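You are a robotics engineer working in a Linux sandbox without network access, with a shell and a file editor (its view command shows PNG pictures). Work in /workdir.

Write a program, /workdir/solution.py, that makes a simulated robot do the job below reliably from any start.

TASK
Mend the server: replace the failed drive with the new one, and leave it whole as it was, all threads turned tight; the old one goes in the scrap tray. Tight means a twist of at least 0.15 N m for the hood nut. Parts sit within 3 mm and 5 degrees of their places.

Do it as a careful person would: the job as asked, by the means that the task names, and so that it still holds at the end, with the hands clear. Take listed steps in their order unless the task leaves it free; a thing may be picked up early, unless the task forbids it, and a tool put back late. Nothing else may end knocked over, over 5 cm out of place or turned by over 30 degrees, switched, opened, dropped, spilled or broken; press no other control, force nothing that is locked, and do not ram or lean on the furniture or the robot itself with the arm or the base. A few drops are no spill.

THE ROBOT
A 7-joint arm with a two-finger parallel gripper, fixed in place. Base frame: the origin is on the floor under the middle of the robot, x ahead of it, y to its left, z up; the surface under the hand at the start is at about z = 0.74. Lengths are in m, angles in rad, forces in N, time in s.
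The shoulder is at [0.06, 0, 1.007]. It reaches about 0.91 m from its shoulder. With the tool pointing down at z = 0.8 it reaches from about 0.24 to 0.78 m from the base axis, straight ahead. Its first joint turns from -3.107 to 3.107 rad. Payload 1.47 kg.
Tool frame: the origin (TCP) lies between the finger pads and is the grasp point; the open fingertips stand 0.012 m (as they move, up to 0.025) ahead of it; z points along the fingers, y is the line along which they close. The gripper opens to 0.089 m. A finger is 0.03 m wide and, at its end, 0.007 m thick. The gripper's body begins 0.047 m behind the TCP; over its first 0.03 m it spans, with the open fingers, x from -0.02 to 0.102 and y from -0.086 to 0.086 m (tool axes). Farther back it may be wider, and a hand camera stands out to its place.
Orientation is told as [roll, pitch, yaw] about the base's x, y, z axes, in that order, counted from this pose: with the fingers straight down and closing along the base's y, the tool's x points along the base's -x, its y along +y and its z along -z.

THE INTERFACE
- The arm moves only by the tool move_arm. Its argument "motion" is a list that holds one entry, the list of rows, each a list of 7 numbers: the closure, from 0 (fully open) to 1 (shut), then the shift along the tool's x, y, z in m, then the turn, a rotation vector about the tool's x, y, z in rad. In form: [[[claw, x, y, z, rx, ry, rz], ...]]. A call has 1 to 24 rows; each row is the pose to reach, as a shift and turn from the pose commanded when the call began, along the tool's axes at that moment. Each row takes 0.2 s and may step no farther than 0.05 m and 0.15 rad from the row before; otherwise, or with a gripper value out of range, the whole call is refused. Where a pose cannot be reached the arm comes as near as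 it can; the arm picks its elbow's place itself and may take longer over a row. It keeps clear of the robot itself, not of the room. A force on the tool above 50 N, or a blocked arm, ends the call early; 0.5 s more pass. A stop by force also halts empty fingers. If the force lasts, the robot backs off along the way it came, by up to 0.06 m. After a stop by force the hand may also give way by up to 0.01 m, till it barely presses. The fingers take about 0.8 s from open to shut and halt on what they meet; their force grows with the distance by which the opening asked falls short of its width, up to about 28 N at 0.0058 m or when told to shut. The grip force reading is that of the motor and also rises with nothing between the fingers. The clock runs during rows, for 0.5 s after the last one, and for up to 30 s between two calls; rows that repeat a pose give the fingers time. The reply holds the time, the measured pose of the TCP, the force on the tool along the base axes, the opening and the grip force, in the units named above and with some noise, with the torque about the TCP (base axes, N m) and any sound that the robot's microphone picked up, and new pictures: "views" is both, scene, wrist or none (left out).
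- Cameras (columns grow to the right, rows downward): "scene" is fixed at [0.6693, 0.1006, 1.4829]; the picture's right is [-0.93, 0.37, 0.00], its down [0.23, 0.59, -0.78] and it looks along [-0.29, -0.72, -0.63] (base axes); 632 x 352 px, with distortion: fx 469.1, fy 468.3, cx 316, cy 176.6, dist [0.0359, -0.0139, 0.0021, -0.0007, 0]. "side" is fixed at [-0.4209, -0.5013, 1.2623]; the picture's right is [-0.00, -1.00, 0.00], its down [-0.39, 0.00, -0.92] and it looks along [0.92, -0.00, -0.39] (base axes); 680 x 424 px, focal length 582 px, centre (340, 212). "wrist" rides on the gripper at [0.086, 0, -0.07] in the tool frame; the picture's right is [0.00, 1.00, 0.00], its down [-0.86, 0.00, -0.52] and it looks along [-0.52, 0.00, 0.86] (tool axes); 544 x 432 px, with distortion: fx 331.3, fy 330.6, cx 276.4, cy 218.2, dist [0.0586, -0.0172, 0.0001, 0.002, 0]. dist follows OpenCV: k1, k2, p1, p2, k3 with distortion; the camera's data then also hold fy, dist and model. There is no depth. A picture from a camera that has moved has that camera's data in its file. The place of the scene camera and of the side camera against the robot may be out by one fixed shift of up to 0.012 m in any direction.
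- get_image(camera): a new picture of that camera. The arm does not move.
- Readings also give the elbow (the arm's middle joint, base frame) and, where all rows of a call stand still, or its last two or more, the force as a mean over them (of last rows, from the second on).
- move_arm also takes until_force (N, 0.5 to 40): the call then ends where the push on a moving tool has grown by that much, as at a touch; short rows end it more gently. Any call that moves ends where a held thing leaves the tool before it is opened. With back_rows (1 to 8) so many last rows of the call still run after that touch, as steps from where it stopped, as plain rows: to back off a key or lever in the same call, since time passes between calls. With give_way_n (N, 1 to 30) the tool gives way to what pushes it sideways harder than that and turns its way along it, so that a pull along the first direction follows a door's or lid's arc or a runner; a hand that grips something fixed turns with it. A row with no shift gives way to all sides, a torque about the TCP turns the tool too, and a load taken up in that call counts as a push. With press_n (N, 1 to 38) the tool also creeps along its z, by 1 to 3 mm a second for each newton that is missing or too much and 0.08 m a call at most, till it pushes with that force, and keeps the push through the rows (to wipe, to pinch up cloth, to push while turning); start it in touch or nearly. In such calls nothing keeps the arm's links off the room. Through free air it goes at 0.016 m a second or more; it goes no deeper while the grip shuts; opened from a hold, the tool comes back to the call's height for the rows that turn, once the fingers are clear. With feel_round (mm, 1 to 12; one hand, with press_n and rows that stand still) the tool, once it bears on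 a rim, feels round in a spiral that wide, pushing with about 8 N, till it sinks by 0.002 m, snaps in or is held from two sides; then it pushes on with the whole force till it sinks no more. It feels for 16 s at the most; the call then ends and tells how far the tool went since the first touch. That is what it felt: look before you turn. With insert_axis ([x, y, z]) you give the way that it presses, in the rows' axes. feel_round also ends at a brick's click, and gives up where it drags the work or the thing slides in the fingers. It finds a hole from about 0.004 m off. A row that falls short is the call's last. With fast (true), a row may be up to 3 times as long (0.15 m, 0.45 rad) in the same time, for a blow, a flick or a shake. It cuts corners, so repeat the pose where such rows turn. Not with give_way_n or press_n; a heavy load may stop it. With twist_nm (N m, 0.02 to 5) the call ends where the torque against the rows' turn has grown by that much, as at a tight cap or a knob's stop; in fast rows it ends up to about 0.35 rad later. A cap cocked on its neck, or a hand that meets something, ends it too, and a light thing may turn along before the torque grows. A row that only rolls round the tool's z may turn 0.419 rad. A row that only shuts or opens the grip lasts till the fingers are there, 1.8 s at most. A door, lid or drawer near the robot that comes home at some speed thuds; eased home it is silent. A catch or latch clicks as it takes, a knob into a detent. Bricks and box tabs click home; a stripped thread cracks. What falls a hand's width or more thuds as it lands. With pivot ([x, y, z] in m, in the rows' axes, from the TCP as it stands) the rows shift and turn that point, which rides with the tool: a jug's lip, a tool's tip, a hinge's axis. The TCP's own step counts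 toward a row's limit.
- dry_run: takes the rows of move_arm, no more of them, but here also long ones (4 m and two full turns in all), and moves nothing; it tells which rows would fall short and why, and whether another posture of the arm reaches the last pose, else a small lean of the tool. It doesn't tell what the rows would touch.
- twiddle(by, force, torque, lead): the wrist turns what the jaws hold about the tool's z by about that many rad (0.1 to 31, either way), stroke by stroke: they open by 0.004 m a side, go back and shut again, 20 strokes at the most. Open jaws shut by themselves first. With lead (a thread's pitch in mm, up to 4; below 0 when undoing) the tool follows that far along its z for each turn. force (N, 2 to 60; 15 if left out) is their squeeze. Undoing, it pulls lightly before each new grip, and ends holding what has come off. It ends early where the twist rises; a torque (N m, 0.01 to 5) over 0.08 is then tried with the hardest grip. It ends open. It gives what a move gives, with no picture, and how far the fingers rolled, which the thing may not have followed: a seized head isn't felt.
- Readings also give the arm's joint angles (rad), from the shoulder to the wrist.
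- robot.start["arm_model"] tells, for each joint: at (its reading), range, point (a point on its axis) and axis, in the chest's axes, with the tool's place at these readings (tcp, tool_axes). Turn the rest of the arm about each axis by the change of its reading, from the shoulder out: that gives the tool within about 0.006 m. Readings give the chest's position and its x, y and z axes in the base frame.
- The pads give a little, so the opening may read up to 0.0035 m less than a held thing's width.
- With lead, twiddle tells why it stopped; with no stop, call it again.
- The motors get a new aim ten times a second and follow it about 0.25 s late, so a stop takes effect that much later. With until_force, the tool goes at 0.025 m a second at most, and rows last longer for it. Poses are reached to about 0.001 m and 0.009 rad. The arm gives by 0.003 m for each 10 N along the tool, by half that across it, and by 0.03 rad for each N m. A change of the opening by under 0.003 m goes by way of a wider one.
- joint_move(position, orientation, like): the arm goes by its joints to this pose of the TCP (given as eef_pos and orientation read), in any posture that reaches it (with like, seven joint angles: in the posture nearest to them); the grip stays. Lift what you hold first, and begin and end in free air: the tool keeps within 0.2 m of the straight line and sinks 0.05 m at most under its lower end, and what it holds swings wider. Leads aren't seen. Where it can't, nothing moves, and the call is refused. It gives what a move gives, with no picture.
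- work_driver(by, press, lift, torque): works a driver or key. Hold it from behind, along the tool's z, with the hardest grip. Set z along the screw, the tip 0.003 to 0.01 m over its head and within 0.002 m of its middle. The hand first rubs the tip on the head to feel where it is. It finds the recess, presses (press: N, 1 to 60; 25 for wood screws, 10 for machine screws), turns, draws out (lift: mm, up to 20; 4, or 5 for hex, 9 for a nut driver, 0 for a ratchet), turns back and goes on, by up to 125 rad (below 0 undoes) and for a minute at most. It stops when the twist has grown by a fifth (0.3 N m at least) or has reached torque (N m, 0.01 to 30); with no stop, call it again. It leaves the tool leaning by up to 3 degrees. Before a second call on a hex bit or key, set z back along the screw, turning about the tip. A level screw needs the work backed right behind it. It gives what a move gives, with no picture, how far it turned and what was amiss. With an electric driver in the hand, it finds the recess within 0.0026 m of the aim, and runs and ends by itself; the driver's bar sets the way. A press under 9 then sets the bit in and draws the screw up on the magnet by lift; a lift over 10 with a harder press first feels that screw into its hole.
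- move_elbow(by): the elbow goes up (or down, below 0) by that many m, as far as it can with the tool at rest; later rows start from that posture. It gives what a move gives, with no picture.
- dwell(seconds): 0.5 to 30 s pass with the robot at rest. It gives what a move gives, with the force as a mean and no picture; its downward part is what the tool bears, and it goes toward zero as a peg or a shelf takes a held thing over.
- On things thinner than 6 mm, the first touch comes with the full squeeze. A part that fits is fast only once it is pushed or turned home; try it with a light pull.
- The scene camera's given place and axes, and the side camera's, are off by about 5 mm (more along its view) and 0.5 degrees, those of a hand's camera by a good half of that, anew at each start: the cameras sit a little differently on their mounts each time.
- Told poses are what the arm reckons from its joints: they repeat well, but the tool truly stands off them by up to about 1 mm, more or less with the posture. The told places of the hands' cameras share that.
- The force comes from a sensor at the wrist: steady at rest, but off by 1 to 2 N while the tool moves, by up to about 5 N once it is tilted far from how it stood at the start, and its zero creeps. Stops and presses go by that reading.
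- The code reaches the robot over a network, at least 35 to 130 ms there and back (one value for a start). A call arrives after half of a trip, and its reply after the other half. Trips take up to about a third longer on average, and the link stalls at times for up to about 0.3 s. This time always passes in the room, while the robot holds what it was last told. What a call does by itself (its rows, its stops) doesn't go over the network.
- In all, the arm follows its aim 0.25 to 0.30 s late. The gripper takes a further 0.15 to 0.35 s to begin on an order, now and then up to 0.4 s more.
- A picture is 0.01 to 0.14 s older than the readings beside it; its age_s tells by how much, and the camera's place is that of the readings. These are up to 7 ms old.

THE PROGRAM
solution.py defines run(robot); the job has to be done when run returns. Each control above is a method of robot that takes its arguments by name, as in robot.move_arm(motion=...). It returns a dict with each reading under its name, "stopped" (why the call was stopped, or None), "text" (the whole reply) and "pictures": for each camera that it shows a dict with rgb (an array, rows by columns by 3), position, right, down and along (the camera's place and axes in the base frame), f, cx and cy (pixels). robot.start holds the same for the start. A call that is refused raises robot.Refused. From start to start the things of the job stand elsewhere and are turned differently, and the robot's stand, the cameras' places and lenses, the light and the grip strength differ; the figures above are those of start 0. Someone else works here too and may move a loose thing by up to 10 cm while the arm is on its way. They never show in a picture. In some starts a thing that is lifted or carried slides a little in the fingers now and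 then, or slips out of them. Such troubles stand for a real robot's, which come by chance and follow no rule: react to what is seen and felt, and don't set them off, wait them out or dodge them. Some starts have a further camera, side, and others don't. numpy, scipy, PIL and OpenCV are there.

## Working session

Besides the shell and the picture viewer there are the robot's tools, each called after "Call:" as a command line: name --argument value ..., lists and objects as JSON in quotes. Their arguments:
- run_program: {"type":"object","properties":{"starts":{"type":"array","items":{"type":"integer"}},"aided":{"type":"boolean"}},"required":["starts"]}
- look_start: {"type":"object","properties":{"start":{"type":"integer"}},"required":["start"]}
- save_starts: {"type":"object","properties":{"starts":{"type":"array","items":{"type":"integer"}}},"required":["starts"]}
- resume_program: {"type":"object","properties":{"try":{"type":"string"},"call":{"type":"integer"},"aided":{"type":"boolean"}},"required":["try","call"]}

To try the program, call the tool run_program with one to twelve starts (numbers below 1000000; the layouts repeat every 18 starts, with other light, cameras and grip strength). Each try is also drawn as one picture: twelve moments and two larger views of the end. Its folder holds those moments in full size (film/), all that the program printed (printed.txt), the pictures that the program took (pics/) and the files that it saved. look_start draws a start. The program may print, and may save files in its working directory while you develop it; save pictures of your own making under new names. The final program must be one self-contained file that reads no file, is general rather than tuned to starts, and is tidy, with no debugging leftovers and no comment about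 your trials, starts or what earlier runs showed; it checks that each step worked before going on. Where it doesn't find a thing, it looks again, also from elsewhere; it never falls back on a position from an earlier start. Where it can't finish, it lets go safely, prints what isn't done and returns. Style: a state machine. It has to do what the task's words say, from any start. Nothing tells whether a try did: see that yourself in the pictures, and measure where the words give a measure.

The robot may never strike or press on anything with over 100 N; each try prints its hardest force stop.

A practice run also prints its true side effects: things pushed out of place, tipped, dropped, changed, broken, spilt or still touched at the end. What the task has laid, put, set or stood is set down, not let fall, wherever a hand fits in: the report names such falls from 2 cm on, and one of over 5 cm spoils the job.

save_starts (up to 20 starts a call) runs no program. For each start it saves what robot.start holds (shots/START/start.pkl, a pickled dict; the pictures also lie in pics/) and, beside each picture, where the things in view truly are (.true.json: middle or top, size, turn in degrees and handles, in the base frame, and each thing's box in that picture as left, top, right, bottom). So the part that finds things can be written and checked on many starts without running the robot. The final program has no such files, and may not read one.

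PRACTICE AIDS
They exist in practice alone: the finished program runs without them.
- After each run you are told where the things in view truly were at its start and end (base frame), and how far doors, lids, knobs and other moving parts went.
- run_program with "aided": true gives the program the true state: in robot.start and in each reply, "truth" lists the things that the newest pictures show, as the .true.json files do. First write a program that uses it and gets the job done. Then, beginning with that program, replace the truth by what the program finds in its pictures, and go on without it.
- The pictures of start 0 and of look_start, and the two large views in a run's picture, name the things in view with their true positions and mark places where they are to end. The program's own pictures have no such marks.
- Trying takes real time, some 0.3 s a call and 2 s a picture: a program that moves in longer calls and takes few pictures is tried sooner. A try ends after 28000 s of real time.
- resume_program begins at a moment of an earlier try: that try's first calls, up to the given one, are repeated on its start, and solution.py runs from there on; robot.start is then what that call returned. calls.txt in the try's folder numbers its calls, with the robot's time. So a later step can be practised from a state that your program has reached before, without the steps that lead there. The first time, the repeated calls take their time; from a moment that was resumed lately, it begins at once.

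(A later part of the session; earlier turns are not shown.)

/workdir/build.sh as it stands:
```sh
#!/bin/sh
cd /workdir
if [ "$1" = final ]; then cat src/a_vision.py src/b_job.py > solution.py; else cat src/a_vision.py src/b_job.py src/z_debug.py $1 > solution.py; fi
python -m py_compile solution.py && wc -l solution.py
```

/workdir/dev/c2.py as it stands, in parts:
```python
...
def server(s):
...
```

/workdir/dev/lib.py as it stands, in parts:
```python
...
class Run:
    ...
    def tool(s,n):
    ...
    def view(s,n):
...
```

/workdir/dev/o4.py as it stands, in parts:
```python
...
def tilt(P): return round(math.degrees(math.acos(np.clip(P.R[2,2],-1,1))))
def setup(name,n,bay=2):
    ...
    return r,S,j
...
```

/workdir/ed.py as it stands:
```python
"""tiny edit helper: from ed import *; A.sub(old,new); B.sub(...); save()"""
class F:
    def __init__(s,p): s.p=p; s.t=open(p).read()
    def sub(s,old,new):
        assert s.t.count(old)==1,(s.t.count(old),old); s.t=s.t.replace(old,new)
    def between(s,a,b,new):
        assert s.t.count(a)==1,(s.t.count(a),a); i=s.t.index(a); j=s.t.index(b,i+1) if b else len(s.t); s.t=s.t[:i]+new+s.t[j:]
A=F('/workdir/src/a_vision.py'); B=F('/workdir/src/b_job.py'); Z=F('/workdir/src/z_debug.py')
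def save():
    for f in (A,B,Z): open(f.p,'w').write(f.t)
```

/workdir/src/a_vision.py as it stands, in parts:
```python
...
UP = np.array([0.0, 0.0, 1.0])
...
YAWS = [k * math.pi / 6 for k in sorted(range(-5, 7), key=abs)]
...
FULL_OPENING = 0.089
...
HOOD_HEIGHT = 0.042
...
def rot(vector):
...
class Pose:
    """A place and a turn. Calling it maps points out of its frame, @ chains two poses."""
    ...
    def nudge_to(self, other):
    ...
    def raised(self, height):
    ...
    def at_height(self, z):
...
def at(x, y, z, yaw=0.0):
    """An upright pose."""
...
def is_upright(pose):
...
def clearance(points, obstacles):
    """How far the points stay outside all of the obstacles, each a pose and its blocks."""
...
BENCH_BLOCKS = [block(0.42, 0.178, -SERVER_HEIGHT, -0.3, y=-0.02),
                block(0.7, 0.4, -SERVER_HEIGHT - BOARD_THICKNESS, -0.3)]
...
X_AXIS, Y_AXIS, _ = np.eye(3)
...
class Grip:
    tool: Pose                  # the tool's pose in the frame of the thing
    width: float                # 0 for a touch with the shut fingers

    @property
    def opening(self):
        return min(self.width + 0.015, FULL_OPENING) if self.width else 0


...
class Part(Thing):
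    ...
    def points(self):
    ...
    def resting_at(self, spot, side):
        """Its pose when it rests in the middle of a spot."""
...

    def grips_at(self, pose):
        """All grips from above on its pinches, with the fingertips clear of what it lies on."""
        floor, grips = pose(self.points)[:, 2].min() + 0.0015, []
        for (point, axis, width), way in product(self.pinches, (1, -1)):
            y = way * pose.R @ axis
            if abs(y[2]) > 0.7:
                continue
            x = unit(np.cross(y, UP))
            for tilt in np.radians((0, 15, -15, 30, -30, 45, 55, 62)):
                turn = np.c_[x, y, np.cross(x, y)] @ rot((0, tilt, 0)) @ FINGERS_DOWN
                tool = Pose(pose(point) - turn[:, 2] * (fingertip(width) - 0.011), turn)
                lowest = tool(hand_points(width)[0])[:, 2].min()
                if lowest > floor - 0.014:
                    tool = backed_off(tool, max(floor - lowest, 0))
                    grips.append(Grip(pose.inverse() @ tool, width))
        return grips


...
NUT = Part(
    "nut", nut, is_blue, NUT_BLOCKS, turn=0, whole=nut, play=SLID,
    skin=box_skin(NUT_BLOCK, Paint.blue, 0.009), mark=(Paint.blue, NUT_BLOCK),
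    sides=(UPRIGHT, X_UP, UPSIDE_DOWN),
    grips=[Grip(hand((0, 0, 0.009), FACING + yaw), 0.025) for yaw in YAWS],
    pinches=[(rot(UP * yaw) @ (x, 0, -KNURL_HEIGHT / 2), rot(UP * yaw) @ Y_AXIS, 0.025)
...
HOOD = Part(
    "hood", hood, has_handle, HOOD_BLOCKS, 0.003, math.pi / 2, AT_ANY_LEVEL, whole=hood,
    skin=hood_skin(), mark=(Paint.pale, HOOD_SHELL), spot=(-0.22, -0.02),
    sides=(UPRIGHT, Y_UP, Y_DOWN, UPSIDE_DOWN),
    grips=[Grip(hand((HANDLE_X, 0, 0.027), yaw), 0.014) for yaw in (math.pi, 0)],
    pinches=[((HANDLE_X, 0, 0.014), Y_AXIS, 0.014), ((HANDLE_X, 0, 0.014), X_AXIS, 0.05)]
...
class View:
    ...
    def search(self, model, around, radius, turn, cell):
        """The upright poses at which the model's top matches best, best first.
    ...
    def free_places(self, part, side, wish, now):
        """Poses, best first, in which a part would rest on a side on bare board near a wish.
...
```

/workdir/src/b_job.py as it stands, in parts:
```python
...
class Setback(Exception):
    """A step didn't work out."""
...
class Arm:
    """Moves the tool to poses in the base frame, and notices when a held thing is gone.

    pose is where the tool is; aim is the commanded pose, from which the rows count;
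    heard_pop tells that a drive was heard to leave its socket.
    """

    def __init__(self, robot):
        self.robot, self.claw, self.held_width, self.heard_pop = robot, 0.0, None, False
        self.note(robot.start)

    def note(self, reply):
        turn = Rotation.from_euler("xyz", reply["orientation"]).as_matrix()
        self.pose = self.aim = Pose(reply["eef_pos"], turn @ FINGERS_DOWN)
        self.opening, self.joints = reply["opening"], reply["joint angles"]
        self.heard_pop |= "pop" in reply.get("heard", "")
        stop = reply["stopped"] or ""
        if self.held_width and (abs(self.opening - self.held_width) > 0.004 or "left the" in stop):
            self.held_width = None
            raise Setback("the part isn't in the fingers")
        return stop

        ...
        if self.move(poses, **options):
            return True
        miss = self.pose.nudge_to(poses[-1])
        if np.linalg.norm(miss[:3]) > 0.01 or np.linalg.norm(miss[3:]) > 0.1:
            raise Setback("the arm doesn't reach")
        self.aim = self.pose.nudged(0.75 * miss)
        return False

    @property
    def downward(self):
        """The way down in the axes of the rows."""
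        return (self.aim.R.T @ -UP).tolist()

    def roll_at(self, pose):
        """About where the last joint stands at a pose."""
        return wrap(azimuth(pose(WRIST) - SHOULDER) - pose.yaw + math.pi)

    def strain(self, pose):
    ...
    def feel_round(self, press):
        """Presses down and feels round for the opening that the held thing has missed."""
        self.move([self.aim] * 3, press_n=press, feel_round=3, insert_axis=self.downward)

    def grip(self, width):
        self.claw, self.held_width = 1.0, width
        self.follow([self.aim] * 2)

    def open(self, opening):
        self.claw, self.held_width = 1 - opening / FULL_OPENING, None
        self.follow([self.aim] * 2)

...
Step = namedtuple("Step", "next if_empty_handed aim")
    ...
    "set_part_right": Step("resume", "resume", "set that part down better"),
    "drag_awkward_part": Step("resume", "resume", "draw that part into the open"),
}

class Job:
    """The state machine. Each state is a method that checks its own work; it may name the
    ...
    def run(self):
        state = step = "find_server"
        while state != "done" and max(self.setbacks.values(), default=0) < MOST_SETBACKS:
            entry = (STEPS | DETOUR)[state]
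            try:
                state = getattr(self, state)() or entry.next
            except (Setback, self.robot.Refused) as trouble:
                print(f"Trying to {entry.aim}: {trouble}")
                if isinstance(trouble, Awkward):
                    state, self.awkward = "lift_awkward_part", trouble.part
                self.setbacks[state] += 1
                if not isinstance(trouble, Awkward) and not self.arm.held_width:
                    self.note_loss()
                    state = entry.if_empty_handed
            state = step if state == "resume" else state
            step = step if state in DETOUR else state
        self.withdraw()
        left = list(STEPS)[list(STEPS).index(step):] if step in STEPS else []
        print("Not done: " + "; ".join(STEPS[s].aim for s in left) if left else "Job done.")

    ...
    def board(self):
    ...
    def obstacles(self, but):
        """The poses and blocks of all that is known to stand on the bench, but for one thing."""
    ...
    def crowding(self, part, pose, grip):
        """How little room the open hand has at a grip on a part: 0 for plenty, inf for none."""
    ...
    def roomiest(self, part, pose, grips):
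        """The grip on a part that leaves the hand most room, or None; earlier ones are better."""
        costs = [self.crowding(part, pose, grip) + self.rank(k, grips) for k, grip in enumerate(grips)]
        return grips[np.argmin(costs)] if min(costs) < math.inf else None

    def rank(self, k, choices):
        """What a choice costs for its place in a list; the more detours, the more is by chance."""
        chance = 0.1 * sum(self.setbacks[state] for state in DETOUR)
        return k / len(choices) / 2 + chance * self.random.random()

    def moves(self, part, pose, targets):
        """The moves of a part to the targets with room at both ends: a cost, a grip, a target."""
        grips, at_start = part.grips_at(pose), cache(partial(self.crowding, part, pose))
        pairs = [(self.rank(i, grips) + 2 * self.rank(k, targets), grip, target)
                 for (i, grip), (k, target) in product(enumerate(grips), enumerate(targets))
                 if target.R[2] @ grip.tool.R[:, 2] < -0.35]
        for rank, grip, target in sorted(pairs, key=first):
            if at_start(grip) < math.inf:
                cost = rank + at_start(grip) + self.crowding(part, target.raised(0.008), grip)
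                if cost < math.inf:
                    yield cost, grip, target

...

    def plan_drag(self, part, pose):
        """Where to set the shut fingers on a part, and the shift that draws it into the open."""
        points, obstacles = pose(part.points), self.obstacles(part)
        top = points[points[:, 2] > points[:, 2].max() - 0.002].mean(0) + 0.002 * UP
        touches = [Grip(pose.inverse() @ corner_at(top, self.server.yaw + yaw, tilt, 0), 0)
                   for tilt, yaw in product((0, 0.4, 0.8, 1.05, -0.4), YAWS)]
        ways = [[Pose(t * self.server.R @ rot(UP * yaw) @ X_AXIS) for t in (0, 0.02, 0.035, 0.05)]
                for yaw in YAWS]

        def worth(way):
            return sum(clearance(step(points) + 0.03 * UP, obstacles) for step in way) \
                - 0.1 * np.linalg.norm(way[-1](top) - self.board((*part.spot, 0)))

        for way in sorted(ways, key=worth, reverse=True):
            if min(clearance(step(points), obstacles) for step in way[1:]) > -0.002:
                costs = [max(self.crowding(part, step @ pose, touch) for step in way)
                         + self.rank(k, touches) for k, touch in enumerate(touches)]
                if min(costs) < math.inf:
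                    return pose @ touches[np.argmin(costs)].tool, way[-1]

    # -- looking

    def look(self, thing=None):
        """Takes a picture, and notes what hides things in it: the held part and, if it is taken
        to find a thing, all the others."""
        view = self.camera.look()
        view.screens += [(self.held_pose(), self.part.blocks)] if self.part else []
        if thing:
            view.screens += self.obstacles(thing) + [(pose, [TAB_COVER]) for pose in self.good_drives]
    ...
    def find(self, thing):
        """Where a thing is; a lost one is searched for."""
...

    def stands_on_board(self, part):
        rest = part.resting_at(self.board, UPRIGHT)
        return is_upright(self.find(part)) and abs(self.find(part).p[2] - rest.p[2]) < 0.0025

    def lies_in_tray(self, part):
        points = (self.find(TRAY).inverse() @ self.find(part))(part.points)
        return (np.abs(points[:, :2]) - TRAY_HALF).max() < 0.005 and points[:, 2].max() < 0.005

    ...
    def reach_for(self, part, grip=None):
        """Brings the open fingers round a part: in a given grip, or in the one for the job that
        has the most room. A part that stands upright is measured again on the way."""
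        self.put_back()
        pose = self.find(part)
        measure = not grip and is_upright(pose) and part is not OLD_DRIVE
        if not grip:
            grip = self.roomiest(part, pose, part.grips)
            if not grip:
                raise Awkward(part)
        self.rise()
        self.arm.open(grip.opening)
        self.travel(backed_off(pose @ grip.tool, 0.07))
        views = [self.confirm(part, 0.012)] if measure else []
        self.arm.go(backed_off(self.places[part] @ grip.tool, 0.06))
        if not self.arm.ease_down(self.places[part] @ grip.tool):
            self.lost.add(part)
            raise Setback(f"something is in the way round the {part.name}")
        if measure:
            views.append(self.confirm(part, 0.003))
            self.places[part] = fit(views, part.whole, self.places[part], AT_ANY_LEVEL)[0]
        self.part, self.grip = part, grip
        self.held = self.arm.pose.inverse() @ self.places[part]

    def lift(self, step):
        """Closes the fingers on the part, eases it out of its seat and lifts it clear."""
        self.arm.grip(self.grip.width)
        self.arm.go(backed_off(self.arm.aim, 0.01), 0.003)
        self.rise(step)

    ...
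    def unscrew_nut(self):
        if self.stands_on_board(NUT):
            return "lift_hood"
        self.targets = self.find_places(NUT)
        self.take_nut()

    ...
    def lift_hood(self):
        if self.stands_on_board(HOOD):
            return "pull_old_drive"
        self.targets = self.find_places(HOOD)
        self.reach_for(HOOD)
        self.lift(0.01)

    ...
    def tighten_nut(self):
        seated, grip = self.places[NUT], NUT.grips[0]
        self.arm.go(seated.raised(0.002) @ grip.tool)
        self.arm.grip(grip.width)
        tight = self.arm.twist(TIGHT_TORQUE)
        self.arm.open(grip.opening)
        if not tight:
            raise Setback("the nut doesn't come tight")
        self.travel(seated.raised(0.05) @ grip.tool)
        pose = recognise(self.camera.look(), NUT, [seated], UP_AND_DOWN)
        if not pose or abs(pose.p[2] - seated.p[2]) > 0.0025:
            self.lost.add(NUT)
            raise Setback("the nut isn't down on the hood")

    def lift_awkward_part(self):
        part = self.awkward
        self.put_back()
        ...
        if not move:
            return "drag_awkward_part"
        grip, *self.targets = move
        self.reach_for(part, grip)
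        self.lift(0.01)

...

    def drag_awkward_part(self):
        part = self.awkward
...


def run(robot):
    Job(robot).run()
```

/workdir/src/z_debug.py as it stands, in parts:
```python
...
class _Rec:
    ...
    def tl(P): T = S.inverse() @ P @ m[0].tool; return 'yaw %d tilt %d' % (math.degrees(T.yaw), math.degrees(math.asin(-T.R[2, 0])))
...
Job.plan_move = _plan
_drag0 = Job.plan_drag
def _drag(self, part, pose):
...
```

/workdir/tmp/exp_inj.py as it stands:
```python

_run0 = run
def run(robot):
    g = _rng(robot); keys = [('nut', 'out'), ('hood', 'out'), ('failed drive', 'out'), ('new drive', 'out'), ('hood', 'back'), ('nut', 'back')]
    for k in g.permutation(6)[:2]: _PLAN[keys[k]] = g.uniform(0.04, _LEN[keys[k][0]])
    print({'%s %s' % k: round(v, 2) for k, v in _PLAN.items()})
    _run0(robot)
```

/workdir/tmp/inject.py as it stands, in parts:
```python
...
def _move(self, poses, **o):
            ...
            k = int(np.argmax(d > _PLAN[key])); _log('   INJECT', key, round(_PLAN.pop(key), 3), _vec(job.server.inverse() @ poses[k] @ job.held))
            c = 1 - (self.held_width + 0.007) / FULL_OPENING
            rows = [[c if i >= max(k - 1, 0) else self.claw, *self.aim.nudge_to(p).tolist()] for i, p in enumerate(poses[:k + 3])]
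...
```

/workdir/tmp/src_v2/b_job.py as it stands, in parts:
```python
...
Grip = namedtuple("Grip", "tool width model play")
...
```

View /workdir/tmp/a.png

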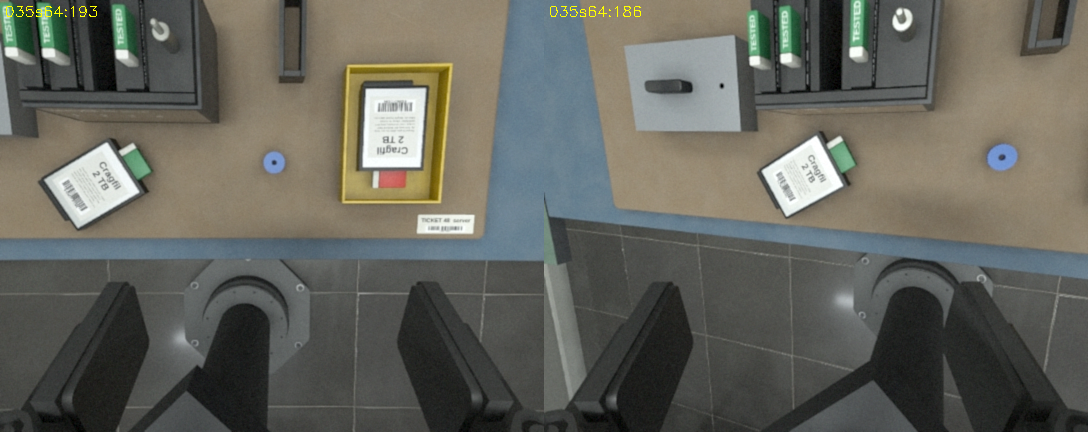

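```bash
cd /workdir; cat > tmp/e1.py <<'EOF'
from ed import *
# remove the drag
B.sub('''    "drag_awkward_part": Step("resume", "resume", "draw that part into the open"),
''','')
B.sub('''            return "drag_awkward_part"
''','''            self.lost.add(part)
            raise Setback(f"there is no room to grip the {part.name}")
''')
B.between('''    def drag_awkward_part(self):''','''def run(robot):''','\n')
B.between('''    def plan_drag(self''','''    # -- looking''','')
Z.between('_drag0 = Job.plan_drag','_cal0 =','')
F_=A if 'def roll_at' in A.t else B
F_.between('''    @property
    def downward''','''    def roll_at''','')
F_.sub('''        self.move([self.aim] * 3, press_n=press, feel_round=3, insert_axis=self.downward)
''','''        self.move([self.aim] * 3, press_n=press, feel_round=3,
                  insert_axis=(self.aim.R.T @ -UP).tolist())
''')
A.sub(''' if self.width else 0
''','\n')
A.sub('''    width: float                # 0 for a touch with the shut fingers
''','''    width: float
    slack: float = 0.004        # how far from that width the fingers may come to rest
''')
A.sub('''    def grips_at(self, pose):
        """All grips from above on its pinches, with the fingertips clear of what it lies on."""
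''','''    def grips_at(self, pose, pinches=None):
        """All grips from above on its pinches, with the fingertips clear of what it lies on."""
''')
A.sub('product(self.pinches, (1, -1))','product(pinches or self.pinches, (1, -1))')
A.sub('''        return grips


def drive_part''','''        return grips

    def rough_grips_at(self, pose, yaw):
        """Grips that go by the yaw of the walls round it, and leave it to turn in the fingers."""
        axes = [pose.R.T @ rot(UP * (yaw + turn)) @ X_AXIS for turn in YAWS]
        pinches = [(self.points.mean(0) + 0.008 * np.cross(pose.R[2], axis), axis,
                    min(np.ptp(self.points @ axis), FULL_OPENING)) for axis in axes]
        return [Grip(grip.tool, grip.width, 0.45 * grip.width)
                for grip in self.grips_at(pose, pinches)]


def drive_part''')
F_.sub('''        self.robot, self.claw, self.held_width, self.heard_pop = robot, 0.0, None, False''','''        self.robot, self.claw, self.holding, self.heard_pop = robot, 0.0, None, False''')
F_.sub('''        if self.held_width and (abs(self.opening - self.held_width) > 0.004 or "left the" in stop):
            self.held_width = None
''','''        grip = self.holding
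        if grip and (abs(self.opening - grip.width) > grip.slack or "left the" in stop):
            self.holding = None
''')
F_.sub('''    def grip(self, width):
        self.claw, self.held_width = 1.0, width
''','''    def close(self, grip):
        self.claw, self.holding = 1.0, grip
''')
F_.sub('self.claw, self.held_width = 1 - opening','self.claw, self.holding = 1 - opening')
F_.sub('''        self.held_width = None
        stop = self.note(self.robot.twiddle''','''        self.holding = None
        stop = self.note(self.robot.twiddle''')
F_.sub('''    pose is where the tool is; aim is the commanded pose, from which the rows count;
    heard_pop tells that a drive was heard to leave its socket.
''','''    pose is where the tool is; aim is the commanded pose, from which the rows count; holding is
    the grip that the fingers are in; heard_pop tells that a drive was heard to leave its socket.
''')
B.sub('not self.arm.held_width','not self.arm.holding')
B.sub('self.arm.grip(self.grip.width)','self.arm.close(self.grip)')
B.sub('self.arm.grip(grip.width)','self.arm.close(grip)')
B.between('''    def moves(self, part''','''    # -- looking''','''    def moves(self, part, pose, targets, grips):
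        """The moves of a part to the targets with room at both ends: a cost, a grip, a target."""
        at_start = cache(partial(self.crowding, part, pose))
        pairs = [(self.rank(i, grips) + 2 * self.rank(k, targets), grip, target)
                 for (i, grip), (k, target) in product(enumerate(grips), enumerate(targets))
                 if target.R[2] @ grip.tool.R[:, 2] < -0.35]
        for rank, grip, target in sorted(pairs, key=first):
            if at_start(grip) < math.inf:
                cost = rank + at_start(grip) + self.crowding(part, target.raised(0.008), grip)
                if cost < math.inf:
                    yield cost, grip, target

    def plan_move(self, part, pose, places):
        """The grip and the target for a move after which a part can be taken as the job needs;
        else for the first of two such moves; else for any move into the open; else nothing."""
        def best(start, targets, grips, tries=150):
            return min(islice(self.moves(part, start, targets, grips), tries), key=first, default=())

        def by_way_of(place):
            move = best(pose, [place], grips, 10)
            onward = move and best(place, goals, part.grips_at(place), 10)
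            return onward and (move[0] + 2 * onward[0], *move[1:])

        grips = [grip for grip in part.grips_at(pose) if self.crowding(part, pose, grip) < math.inf]
        places = [place for place in places if np.abs(pose.nudge_to(place)).max() > 0.1]
        goals = [place for place in places if self.roomiest(part, place, part.grips)]
        turned_over = sorted(places, key=lambda place: place.R[2] @ pose.R[2] > 0.9)
        unturned = [part.resting_at(Pose(place.p).at_height(self.board.p[2]), pose.R)
                    for place in goals]
        return (best(pose, goals, grips)
                or min(filter(None, map(by_way_of, places)), key=first, default=())
                or best(pose, turned_over, grips)
                or best(pose, unturned, part.rough_grips_at(pose, self.server.yaw)))[1:]

''')
save()
EOF
PYTHONPATH=. python tmp/e1.py; sed -i 's/self\.held_width + 0.007/self.holding.width + 0.007/; s/self\.held_width/self.holding/g' tmp/inject.py; grep -n "held_width" src/*.py tmp/*.py | grep -v "^tmp/e1"; tail -12 src/b_job.py
cat > dev/o5.py <<'EOF'
exec(open('/workdir/dev/o4.py').read().split("\nif __name__")[0])
r,S,j=setup(sys.argv[1],0); v0=int(re.search(r'== unscrew_nut\n(?:\d+ move.*\n)*(\d+) PIC',r.log)[1]); v1=int(re.search(r'== lift_hood\n(?:\d+ move.*\n)*(\d+) PIC',r.log)[1])
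for part,xy,side,yaw in eval(sys.argv[2]):
    r,S,j=setup(sys.argv[1],0)
    if part is NUT: j.places[HOOD]=S
    v=r.view(v1 if part is HOOD else v0 if part is NUT else int(sys.argv[3])); v.screens+=j.obstacles(part); P=part.resting_at(j.board@at(*xy,0,math.radians(yaw)),side); t0=time.time(); o=[part.name,xy,tilt(P),yaw,'gap%d'%(1000*clearance(P.raised(0.003)(part.points),[(p,[x for x in b if not any(x is y for y in BENCH_BLOCKS)]) for p,b in j.obstacles(part)]))]
    for _ in range(5):
        if j.roomiest(part,P,part.grips): o+=['OK']; break
        places=sum([v.free_places(part,s,j.board@at(*part.spot,0),P) for s in part.sides],[])
        m=j.plan_move(part,P,places)
        if not m: o+=['NONE']; break
        o+=['w%d'%(m[0].width*1000)+'r'*(m[0].slack>0.0041),tl(S,P,m[0]),'->',tl(S,m[1],m[0]),'t%d |'%tilt(m[1])]; P=m[1]
    print(*o,'%.0fs'%(time.time()-t0),flush=True)
EOF
python dev/o5.py 035s64 "[(NEW_DRIVE,(-0.063,-0.124),X_UP,-149),(NEW_DRIVE,(0.024,-0.117),X_DOWN,-53),(NEW_DRIVE,(0.024,-0.117),X_UP,-53),(NEW_DRIVE,(0.05,-0.125),X_UP,-90)]" 193 & python dev/o5.py 035s63 "[(NUT,(0.215,-0.1),X_UP,45),(NUT,(0.215,-0.05),X_UP,-60),(NUT,(0.218,-0.1),UPSIDE_DOWN,0),(NUT,(0.03,-0.069),X_UP,45),(NUT,(0.17,-0.022),X_UP,130),(NUT,(0.1,-0.03),X_UP,30)]"; wait
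```

```text
tmp/exp_drop.py:13:                    if job.thing and not job.arm.held_width:
            raise Setback(f"there is no room to grip the {part.name}")
        grip, *self.targets = move
        self.reach_for(part, grip)
        self.lift(0.01)

    def set_part_right(self):
        self.set_down(self.targets[0])
        self.lost.add(self.awkward)


def run(robot):
    Job(robot).run()
new drive (-0.063, -0.124) 90 -149 gap17 w76 (-149,-15) -> (-29,-15) t90 | w76 (-29,-15) -> (-90,-15) t90 | w76 (-90,-30) -> (180,-30) t90 | w76 (0,-45) -> (150,45) t0 | OK 12s
new drive (0.024, -0.117) 90 -53 gap-4 w76 (-53,-45) -> (29,44) t0 | OK 2s
new drive (0.024, -0.117) 90 -53 gap3 w76 (-53,-45) -> (-29,-45) t90 | w76 (-29,-15) -> (-90,-15) t90 | w76 (-90,-30) -> (180,-30) t90 | w76 (0,-45) -> (150,45) t0 | OK 9s
new drive (0.05, -0.125) 90 -90 gap10 w76 (-90,-30) -> (180,-30) t90 | w76 (0,-45) -> (150,45) t0 | OK 3sTraceback (most recent call last):
  File "/workdir/dev/o5.py", line 2, in <module>
    r,S,j=setup(sys.argv[1],0); v0=int(re.search(r'== unscrew_nut\n(?:\d+ move.*\n)*(\d+) PIC',r.log)[1]); v1=int(re.search(r'== lift_hood\n(?:\d+ move.*\n)*(\d+) PIC',r.log)[1])
                                                                                                                  ~~~~~~~~~~~~~~~~~~~~~~~~~~~~~~~~~~~~~~~~~~~~~~~~~~~~~~~~~~~~^^^
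TypeError: 'NoneType' object is not subscriptable
```

```bash
cd /workdir; python dev/o5.py 035s65 "[(NUT,(0.215,-0.1),X_UP,45),(NUT,(0.215,-0.05),X_UP,-60),(NUT,(0.218,-0.1),UPSIDE_DOWN,0),(NUT,(0.03,-0.069),X_UP,45),(NUT,(0.17,-0.022),X_UP,130),(NUT,(0.1,-0.03),X_UP,30)]" & python dev/o5.py 035s58 "[(NUT,(0.215,-0.1),X_UP,45),(NUT,(0.215,-0.05),X_UP,-60),(NUT,(0.218,-0.1),UPRIGHT,0),(NUT,(0.03,-0.069),X_UP,45),(NUT,(0.17,-0.022),X_UP,130),(NUT,(0.1,-0.03),X_UP,30),(NUT,(0.12,0.02),UPRIGHT,0)]"; wait
```

```text
Traceback (most recent call last):
  File "/workdir/dev/o5.py", line 12, in <module>
    o+=['w%d'%(m[0].width*1000)+'r'*(m[0].slack>0.0041),tl(S,P,m[0]),'->',tl(S,m[1],m[0]),'t%d |'%tilt(m[1])]; P=m[1]
                                ~~~^^~~~~~~~~~~~~~~~~~~
TypeError: can't multiply sequence by non-int of type 'numpy.bool'
Traceback (most recent call last):
  File "/workdir/dev/o5.py", line 12, in <module>
    o+=['w%d'%(m[0].width*1000)+'r'*(m[0].slack>0.0041),tl(S,P,m[0]),'->',tl(S,m[1],m[0]),'t%d |'%tilt(m[1])]; P=m[1]
                                ~~~^^~~~~~~~~~~~~~~~~~~
TypeError: can't multiply sequence by non-int of type 'numpy.bool'
```

```bash
cd /workdir; sed -i "s/'r'\*(m\[0\].slack>0.0041)/'r'*int(m[0].slack>0.0041)/" dev/o5.py; python dev/o5.py 035s65 "[(NUT,(0.215,-0.1),X_UP,45),(NUT,(0.215,-0.05),X_UP,-60),(NUT,(0.218,-0.1),UPSIDE_DOWN,0),(NUT,(0.03,-0.069),X_UP,45),(NUT,(0.17,-0.022),X_UP,130),(NUT,(0.1,-0.03),X_UP,30)]" > tmp/o1.txt & python dev/o5.py 035s58 "[(NUT,(0.215,-0.1),X_UP,45),(NUT,(0.215,-0.05),X_UP,-60),(NUT,(0.218,-0.1),UPRIGHT,0),(NUT,(0.03,-0.069),X_UP,45),(NUT,(0.17,-0.022),X_UP,130),(NUT,(0.1,-0.03),X_UP,30),(NUT,(0.12,0.02),UPRIGHT,0)]"; wait; cat tmp/o1.txt
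```

```text
nut (0.215, -0.1) 90 45 gap4 w26r (0,0) -> (0,0) t90 | w25 (-135,-54) -> (-180,34) t0 | OK 6s
nut (0.215, -0.05) 90 -60 gap3 w25r (180,14) -> (180,14) t90 | w25 (-59,-29) -> (0,-29) t90 | w25 (-180,-54) -> (-180,34) t0 | OK 19s
nut (0.218, -0.1) 0 0 gap0 w25 (0,0) -> (119,0) t0 | OK 3s
nut (0.03, -0.069) 90 45 gap5 w26r (-90,-54) -> (-90,-54) t90 | w25 (-135,-54) -> (-180,34) t0 | OK 4s
nut (0.17, -0.022) 90 130 gap5 w27r (-89,-44) -> (-89,-44) t90 | w25 (130,29) -> (-150,-59) t0 | OK 5s
nut (0.1, -0.03) 90 30 gap3 NONE 2s
nut (0.12, 0.02) 0 0 gap21 NONE 2s
nut (0.215, -0.1) 90 45 gap6 w26r (0,0) -> (0,0) t90 | w25 (-135,-55) -> (180,34) t0 | OK 6s
nut (0.215, -0.05) 90 -60 gap4 w25r (-180,15) -> (-180,15) t90 | w25 (-59,-29) -> (0,-29) t90 | w25 (180,-55) -> (180,34) t0 | OK 17s
nut (0.218, -0.1) 180 0 gap2 w25 (180,0) -> (150,0) t180 | w25 (-29,-45) -> (0,45) t90 | w25 (0,-55) -> (180,34) t0 | OK 28s
nut (0.03, -0.069) 90 45 gap5 w26r (-90,-55) -> (-90,-55) t90 | w25 (-135,-55) -> (180,34) t0 | OK 4s
nut (0.17, -0.022) 90 130 gap6 w27r (-90,-45) -> (-90,-45) t90 | w25 (130,30) -> (-90,-60) t0 | OK 4s
nut (0.1, -0.03) 90 30 gap3 NONE 2s
```

```bash
cd /workdir; cat > tmp/e1.py <<'EOF'
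from ed import *
B.sub('''        if self.stands_on_board(NUT):
            return "lift_hood"
''','''        if self.find(NUT).p[2] < self.board.p[2] + 0.03 and not self.lies_in_tray(NUT):
            return "lift_hood"
''')
B.between('''    def stands_on_board(self''','''    def lies_in_tray''','')
B.sub('''        if self.stands_on_board(HOOD):
            return "pull_old_drive"
''','''        pose = self.find(HOOD)
        if is_upright(pose) and abs(pose.p[2] - self.board.p[2] - HOOD_HEIGHT) < 0.0025:
            return "pull_old_drive"
''')
save()
EOF
PYTHONPATH=. python tmp/e1.py; ./build.sh "tmp/inject.py tmp/exp_inj.py"
```

```text
1786 solution.py
```

Call:
run_program --starts '[67,68,69,70,71,72,73,74,75,76]' --aided true

```text
start 67: the program ran to its end; ended at 522 s after 191 calls; force stops 0; side effects: none; picture: runs/036_start67/film.png
truly, at the start (base frame, m): server hood middle [0.477, -0.406, 0.879], turned -135.0 degrees; drive middle [0.385, -0.554, 0.81], turned -135.0 degrees; hood nut middle [0.434, -0.448, 0.899], turned -135.0 degrees; scrap tray top [0.222, -0.561, 0.752], turned -45.0 degrees; scrap tray middle [0.222, -0.561, 0.762], turned -45.0 degrees; server middle [0.477, -0.406, 0.825], turned -135.0 degrees; brown work board middle [0.462, -0.392, 0.761], turned -135.0 degrees
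truly, at the end (base frame, m): server hood middle [0.556, -0.162, 0.779], turned 71.0 degrees; drive middle [0.519, -0.363, 0.822], turned -135.0 degrees; drive middle [0.499, -0.384, 0.822], turned -135.0 degrees; drive middle [0.478, -0.404, 0.822], turned -135.0 degrees; drive middle [0.458, -0.425, 0.822], turned -135.0 degrees; hood nut middle [0.3, -0.442, 0.757], turned 165.0 degrees; failed drive middle [0.224, -0.563, 0.76], turned 159.0 degrees; scrap tray top [0.222, -0.561, 0.752], turned -45.0 degrees; server middle [0.477, -0.406, 0.825], turned -135.0 degrees; brown work board middle [0.462, -0.392, 0.761], turned -135.0 degrees
{'nut back': 0.26, 'hood back': 0.37}
Trying to put the hood back on: the part isn't in the fingers
Trying to fetch the hood: the hood lies awkwardly
Trying to lift a part that lies awkwardly: the arm doesn't reach
Trying to lift a part that lies awkwardly: the arm doesn't reach
Trying to lift a part that lies awkwardly: the arm doesn't reach
Trying to lift a part that lies awkwardly: the arm doesn't reach
Trying to lift a part that lies awkwardly: the arm doesn't reach
Trying to lift a part that lies awkwardly: the arm doesn't reach
Trying to lift a part that lies awkwardly: the arm doesn't reach
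Trying to lift a part that lies awkwardly: the arm doesn't reach
Trying to lift a part that lies awkwardly: the arm doesn't reach
Trying to take the hand clear: the arm doesn't reach
Trying to take the hand clear: the arm doesn't reach
Not done: fetch the hood; put the hood back on; fetch the nut; set it on the stud; screw it down; turn it tight

start 68: the program ran to its end; ended at 730 s after 233 calls; force stops 0; side effects: none; picture: runs/036_start68/film.png
truly, at the start (base frame, m): server hood middle [0.406, -0.406, 0.879], turned -135.0 degrees; drive middle [0.314, -0.554, 0.81], turned -135.0 degrees; hood nut middle [0.363, -0.448, 0.899], turned -135.0 degrees; scrap tray top [0.151, -0.561, 0.752], turned -45.0 degrees; server middle [0.406, -0.406, 0.825], turned -135.0 degrees; brown work board middle [0.392, -0.392, 0.761], turned -135.0 degrees; scrap tray middle [0.151, -0.561, 0.762], turned -45.0 degrees
truly, at the end (base frame, m): server hood middle [0.406, -0.406, 0.879], turned -135.0 degrees; drive middle [0.407, -0.405, 0.822], turned -135.0 degrees; hood nut middle [0.363, -0.448, 0.899], turned -166.0 degrees; failed drive middle [0.151, -0.563, 0.76], turned 128.0 degrees; scrap tray top [0.151, -0.561, 0.752], turned -45.0 degrees; server middle [0.406, -0.406, 0.825], turned -135.0 degrees; brown work board middle [0.392, -0.392, 0.761], turned -135.0 degrees; leaflet middle [0.595, -0.641, 0.873], turned -141.0 degrees; scrap tray middle [0.151, -0.561, 0.762], turned -45.0 degrees
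{'hood back': 0.15, 'hood out': 0.32}
Trying to put the hood aside: the part isn't in the fingers
Trying to fetch the hood: the part isn't in the fingers
Job done.

start 69: the program ran to its end; ended at 831 s after 272 calls; force stops 0; side effects: none; picture: runs/036_start69/film.png
truly, at the start (base frame, m): server hood middle [0.477, -0.406, 0.879], turned -135.0 degrees; drive middle [0.385, -0.554, 0.81], turned -135.0 degrees; hood nut middle [0.434, -0.448, 0.899], turned -135.0 degrees; scrap tray top [0.222, -0.561, 0.752], turned -45.0 degrees; server middle [0.477, -0.406, 0.825], turned -135.0 degrees; brown work board middle [0.462, -0.392, 0.761], turned -135.0 degrees
truly, at the end (base frame, m): server hood middle [0.476, -0.406, 0.879], turned -135.0 degrees; drive middle [0.478, -0.405, 0.822], turned -135.0 degrees; hood nut middle [0.434, -0.448, 0.899], turned -126.0 degrees; failed drive middle [0.223, -0.562, 0.76], turned 155.0 degrees; scrap tray top [0.222, -0.561, 0.752], turned -45.0 degrees; server middle [0.476, -0.406, 0.825], turned -135.0 degrees; brown work board middle [0.462, -0.392, 0.761], turned -135.0 degrees; scrap tray middle [0.222, -0.561, 0.762], turned -45.0 degrees; leaflet middle [0.648, -0.688, 0.873], turned -138.0 degrees
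{'hood out': 0.37, 'nut back': 0.32}
Trying to put the nut aside: the part isn't in the fingers
Trying to put the hood aside: the part isn't in the fingers
Trying to set it on the stud: the part isn't in the fingers
Trying to fetch the nut: the nut lies awkwardly
Job done.

start 70: the program ran to its end; ended at 861 s after 285 calls; force stops 0; side effects: none; picture: runs/036_start70/film.png
truly, at the start (base frame, m): server hood middle [0.406, -0.335, 0.879], turned -135.0 degrees; drive middle [0.314, -0.484, 0.81], turned -135.0 degrees; hood nut middle [0.363, -0.378, 0.899], turned -135.0 degrees; scrap tray top [0.151, -0.491, 0.752], turned -45.0 degrees; server middle [0.406, -0.335, 0.825], turned -135.0 degrees; brown work board middle [0.392, -0.321, 0.761], turned -135.0 degrees
truly, at the end (base frame, m): server hood middle [0.406, -0.335, 0.879], turned -135.0 degrees; drive middle [0.407, -0.334, 0.822], turned -135.0 degrees; hood nut middle [0.363, -0.378, 0.899], turned 126.0 degrees; failed drive middle [0.153, -0.492, 0.76], turned 153.0 degrees; scrap tray top [0.151, -0.491, 0.752], turned -45.0 degrees; server middle [0.406, -0.335, 0.825], turned -135.0 degrees; brown work board middle [0.392, -0.321, 0.761], turned -135.0 degrees; scrap tray middle [0.151, -0.491, 0.762], turned -45.0 degrees; leaflet middle [0.617, -0.563, 0.873], turned -145.0 degrees
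{'hood back': 0.41, 'nut back': 0.23}
Trying to put the hood back on: the part isn't in the fingers
Trying to set it on the stud: the part isn't in the fingers
Trying to fetch the nut: the nut lies awkwardly
Job done.

start 71: the program ran to its end; ended at 1322 s after 595 calls; force stops 0; side effects: none; picture: runs/036_start71/film.png
truly, at the start (base frame, m): server hood middle [0.335, -0.406, 0.879], turned -135.0 degrees; drive middle [0.243, -0.554, 0.81], turned -135.0 degrees; hood nut middle [0.293, -0.448, 0.899], turned -135.0 degrees; scrap tray top [0.081, -0.561, 0.752], turned -45.0 degrees; server middle [0.335, -0.406, 0.825], turned -135.0 degrees; brown work board middle [0.321, -0.392, 0.761], turned -135.0 degrees; scrap tray middle [0.081, -0.561, 0.762], turned -45.0 degrees
truly, at the end (base frame, m): server hood middle [0.447, -0.196, 0.779], turned 148.0 degrees; drive middle [0.378, -0.363, 0.822], turned -135.0 degrees; drive middle [0.357, -0.384, 0.822], turned -135.0 degrees; drive middle [0.337, -0.404, 0.822], turned -135.0 degrees; drive middle [0.316, -0.425, 0.822], turned -135.0 degrees; hood nut middle [0.158, -0.441, 0.757], turned 166.0 degrees; failed drive middle [0.085, -0.566, 0.76], turned 142.0 degrees; scrap tray top [0.08, -0.562, 0.752], turned -45.0 degrees; scrap tray middle [0.08, -0.562, 0.762], turned -45.0 degrees; server middle [0.335, -0.406, 0.825], turned -135.0 degrees
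{'new drive out': 0.28, 'hood back': 0.36}
Trying to put it in the empty bay: the part isn't in the fingers
Trying to fetch the new drive: the new drive lies awkwardly
Trying to put the hood back on: the part isn't in the fingers
Trying to fetch the hood: the hood lies awkwardly
Trying to set that part down better: the part isn't in the fingers
Trying to fetch the hood: the hood lies awkwardly
Trying to set that part down better: the part isn't in the fingers
Trying to fetch the hood: the hood isn't to be seen
Trying to fetch the hood: the hood isn't to be seen
Trying to fetch the hood: the hood isn't to be seen
Trying to fetch the hood: the hood isn't to be seen
Trying to fetch the hood: the hood isn't to be seen
Trying to fetch the hood: the hood isn't to be seen
Trying to fetch the hood: the hood isn't to be seen
Trying to fetch the hood: the hood isn't to be seen
Trying to fetch the hood: the hood isn't to be seen
Trying to fetch the hood: the hood isn't to be seen
Not done: fetch the hood; put the hood back on; fetch the nut; set it on the stud; screw it down; turn it tight

start 72: the program ran to its end; ended at 918 s after 321 calls; force stops 0; side effects: none; picture: runs/036_start72/film.png
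truly, at the start (base frame, m): server hood middle [0.406, -0.477, 0.879], turned -135.0 degrees; drive middle [0.314, -0.625, 0.81], turned -135.0 degrees; hood nut middle [0.363, -0.519, 0.899], turned -135.0 degrees; scrap tray top [0.257, -0.699, 0.752], turned 144.0 degrees; server middle [0.406, -0.477, 0.825], turned -135.0 degrees; brown work board middle [0.392, -0.462, 0.761], turned -135.0 degrees; scrap tray middle [0.257, -0.699, 0.762], turned 144.0 degrees
truly, at the end (base frame, m): server hood middle [0.406, -0.477, 0.879], turned -135.0 degrees; drive middle [0.407, -0.475, 0.822], turned -135.0 degrees; hood nut middle [0.363, -0.519, 0.899], turned -13.0 degrees; failed drive middle [0.258, -0.7, 0.76], turned 146.0 degrees; scrap tray top [0.257, -0.699, 0.752], turned 144.0 degrees; server middle [0.406, -0.477, 0.825], turned -135.0 degrees; brown work board middle [0.392, -0.462, 0.761], turned -135.0 degrees; scrap tray middle [0.257, -0.699, 0.762], turned 144.0 degrees; leaflet middle [0.692, -0.631, 0.873], turned -142.0 degrees
{'nut back': 0.19, 'failed drive out': 0.19}
Trying to lay it in the scrap tray: the part isn't in the fingers
Trying to set it on the stud: the part isn't in the fingers
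Trying to fetch the nut: the nut lies awkwardly
Trying to set that part down better: the arm doesn't reach
Trying to set that part down better: the arm doesn't reach
Trying to set that part down better: the arm doesn't reach
Trying to set that part down better: the arm doesn't reach
Trying to set that part down better: the arm doesn't reach
Trying to set that part down better: the arm doesn't reach
Trying to set that part down better: the arm doesn't reach
Trying to set that part down better: the arm doesn't reach
Trying to set that part down better: the arm doesn't reach
Trying to fetch the nut: the nut lies awkwardly
Job done.

start 73: the program ran to its end; ended at 764 s after 314 calls; force stops 0; side effects: none; picture: runs/036_start73/film.png
truly, at the start (base frame, m): server hood middle [0.441, -0.512, 0.879], turned -135.0 degrees; drive middle [0.349, -0.661, 0.81], turned -135.0 degrees; hood nut middle [0.399, -0.554, 0.899], turned -135.0 degrees; scrap tray top [0.187, -0.668, 0.752], turned -45.0 degrees; scrap tray middle [0.187, -0.668, 0.762], turned -45.0 degrees
truly, at the end (base frame, m): server hood middle [0.621, -0.422, 0.779], turned -140.0 degrees; drive middle [0.484, -0.47, 0.822], turned -135.0 degrees; drive middle [0.443, -0.511, 0.822], turned -135.0 degrees; drive middle [0.422, -0.531, 0.822], turned -135.0 degrees; hood nut middle [0.304, -0.549, 0.757], turned 165.0 degrees; scrap tray top [0.187, -0.668, 0.752], turned -45.0 degrees; server middle [0.441, -0.512, 0.825], turned -135.0 degrees
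{'nut out': 0.2, 'hood back': 0.33}
Trying to put the nut aside: the part isn't in the fingers
Trying to put it in the empty bay: the drive has slid in the fingers and needs a new grip
Trying to fetch the new drive: the part isn't in the fingers
Trying to fetch the hood: the hood isn't where it should be
Trying to fetch the hood: the hood lies awkwardly
Trying to lift a part that lies awkwardly: the part isn't in the fingers
Trying to fetch the hood: the hood lies awkwardly
Trying to lift a part that lies awkwardly: something is in the way round the hood
Trying to fetch the hood: the hood lies awkwardly
Trying to lift a part that lies awkwardly: the part isn't in the fingers
Trying to fetch the hood: the hood lies awkwardly
Trying to lift a part that lies awkwardly: something is in the way round the hood
Trying to fetch the hood: the hood lies awkwardly
Trying to lift a part that lies awkwardly: something is in the way round the hood
Not done: fetch the hood; put the hood back on; fetch the nut; set it on the stud; screw it down; turn it tight

start 74: the program ran to its end; ended at 738 s after 236 calls; force stops 0; side effects: none; picture: runs/036_start74/film.png
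truly, at the start (base frame, m): server hood middle [0.3, -0.441, 0.879], turned -135.0 degrees; drive middle [0.208, -0.59, 0.81], turned -135.0 degrees; hood nut middle [0.257, -0.484, 0.899], turned -135.0 degrees; scrap tray top [0.045, -0.597, 0.752], turned -45.0 degrees; scrap tray middle [0.045, -0.597, 0.762], turned -45.0 degrees
truly, at the end (base frame, m): server hood middle [0.3, -0.441, 0.879], turned -135.0 degrees; drive middle [0.301, -0.44, 0.822], turned -135.0 degrees; hood nut middle [0.257, -0.484, 0.899], turned 3.0 degrees; failed drive middle [0.046, -0.597, 0.76], turned 157.0 degrees; scrap tray top [0.045, -0.597, 0.752], turned -45.0 degrees; server middle [0.3, -0.441, 0.825], turned -135.0 degrees; brown work board middle [0.286, -0.427, 0.761], turned -135.0 degrees; scrap tray middle [0.045, -0.597, 0.762], turned -45.0 degrees; leaflet middle [0.572, -0.561, 0.873], turned -136.0 degrees
{'new drive out': 0.12, 'nut out': 0.15}
Trying to put the nut aside: the part isn't in the fingers
Trying to fetch the new drive: the part isn't in the fingers
Job done.

start 75: the program ran to its end; ended at 866 s after 289 calls; force stops 0; side effects: failed drive was dropped, not set down; picture: runs/036_start75/film.png
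truly, at the start (base frame, m): server hood middle [0.441, -0.512, 0.879], turned -135.0 degrees; drive middle [0.349, -0.661, 0.81], turned -135.0 degrees; hood nut middle [0.399, -0.554, 0.899], turned -135.0 degrees; scrap tray top [0.187, -0.668, 0.752], turned -45.0 degrees; server middle [0.441, -0.512, 0.825], turned -135.0 degrees; brown work board middle [0.427, -0.498, 0.761], turned -135.0 degrees
truly, at the end (base frame, m): server hood middle [0.441, -0.512, 0.879], turned -135.0 degrees; drive middle [0.442, -0.511, 0.822], turned -135.0 degrees; hood nut middle [0.398, -0.554, 0.899], turned 117.0 degrees; failed drive middle [0.186, -0.663, 0.76], turned 159.0 degrees; scrap tray top [0.184, -0.662, 0.752], turned -45.0 degrees; server middle [0.441, -0.512, 0.825], turned -135.0 degrees; brown work board middle [0.427, -0.498, 0.761], turned -135.0 degrees; scrap tray middle [0.184, -0.662, 0.762], turned -45.0 degrees; leaflet middle [0.714, -0.682, 0.873], turned -136.0 degrees
{'failed drive out': 0.61, 'nut back': 0.23}
Trying to lay it in the scrap tray: the part isn't in the fingers
Trying to set it on the stud: the part isn't in the fingers
Trying to fetch the nut: the nut lies awkwardly
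Job done.

start 76: the program ran to its end; ended at 902 s after 297 calls; force stops 0; side effects: none; picture: runs/036_start76/film.png
truly, at the start (base frame, m): server hood middle [0.406, -0.406, 0.879], turned -135.0 degrees; drive middle [0.314, -0.554, 0.81], turned -135.0 degrees; hood nut middle [0.363, -0.448, 0.899], turned -135.0 degrees; scrap tray top [0.151, -0.561, 0.752], turned -45.0 degrees; server middle [0.406, -0.406, 0.825], turned -135.0 degrees; brown work board middle [0.392, -0.392, 0.761], turned -135.0 degrees
truly, at the end (base frame, m): server hood middle [0.406, -0.406, 0.879], turned -135.0 degrees; drive middle [0.407, -0.404, 0.822], turned -135.0 degrees; hood nut middle [0.363, -0.448, 0.899], turned -115.0 degrees; failed drive middle [0.152, -0.563, 0.76], turned 137.0 degrees; scrap tray top [0.151, -0.561, 0.752], turned -45.0 degrees; server middle [0.406, -0.406, 0.825], turned -135.0 degrees; brown work board middle [0.392, -0.392, 0.761], turned -135.0 degrees; leaflet middle [0.543, -0.684, 0.873], turned -129.0 degrees; scrap tray middle [0.151, -0.561, 0.762], turned -45.0 degrees
{'nut back': 0.21, 'nut out': 0.08}
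Trying to put the nut aside: the part isn't in the fingers
Trying to fetch the nut: the nut lies awkwardly
Trying to set that part down better: the part isn't in the fingers
Trying to fetch the nut: the nut lies awkwardly
Trying to fetch the nut: the nut lies awkwardly
Job done.
```

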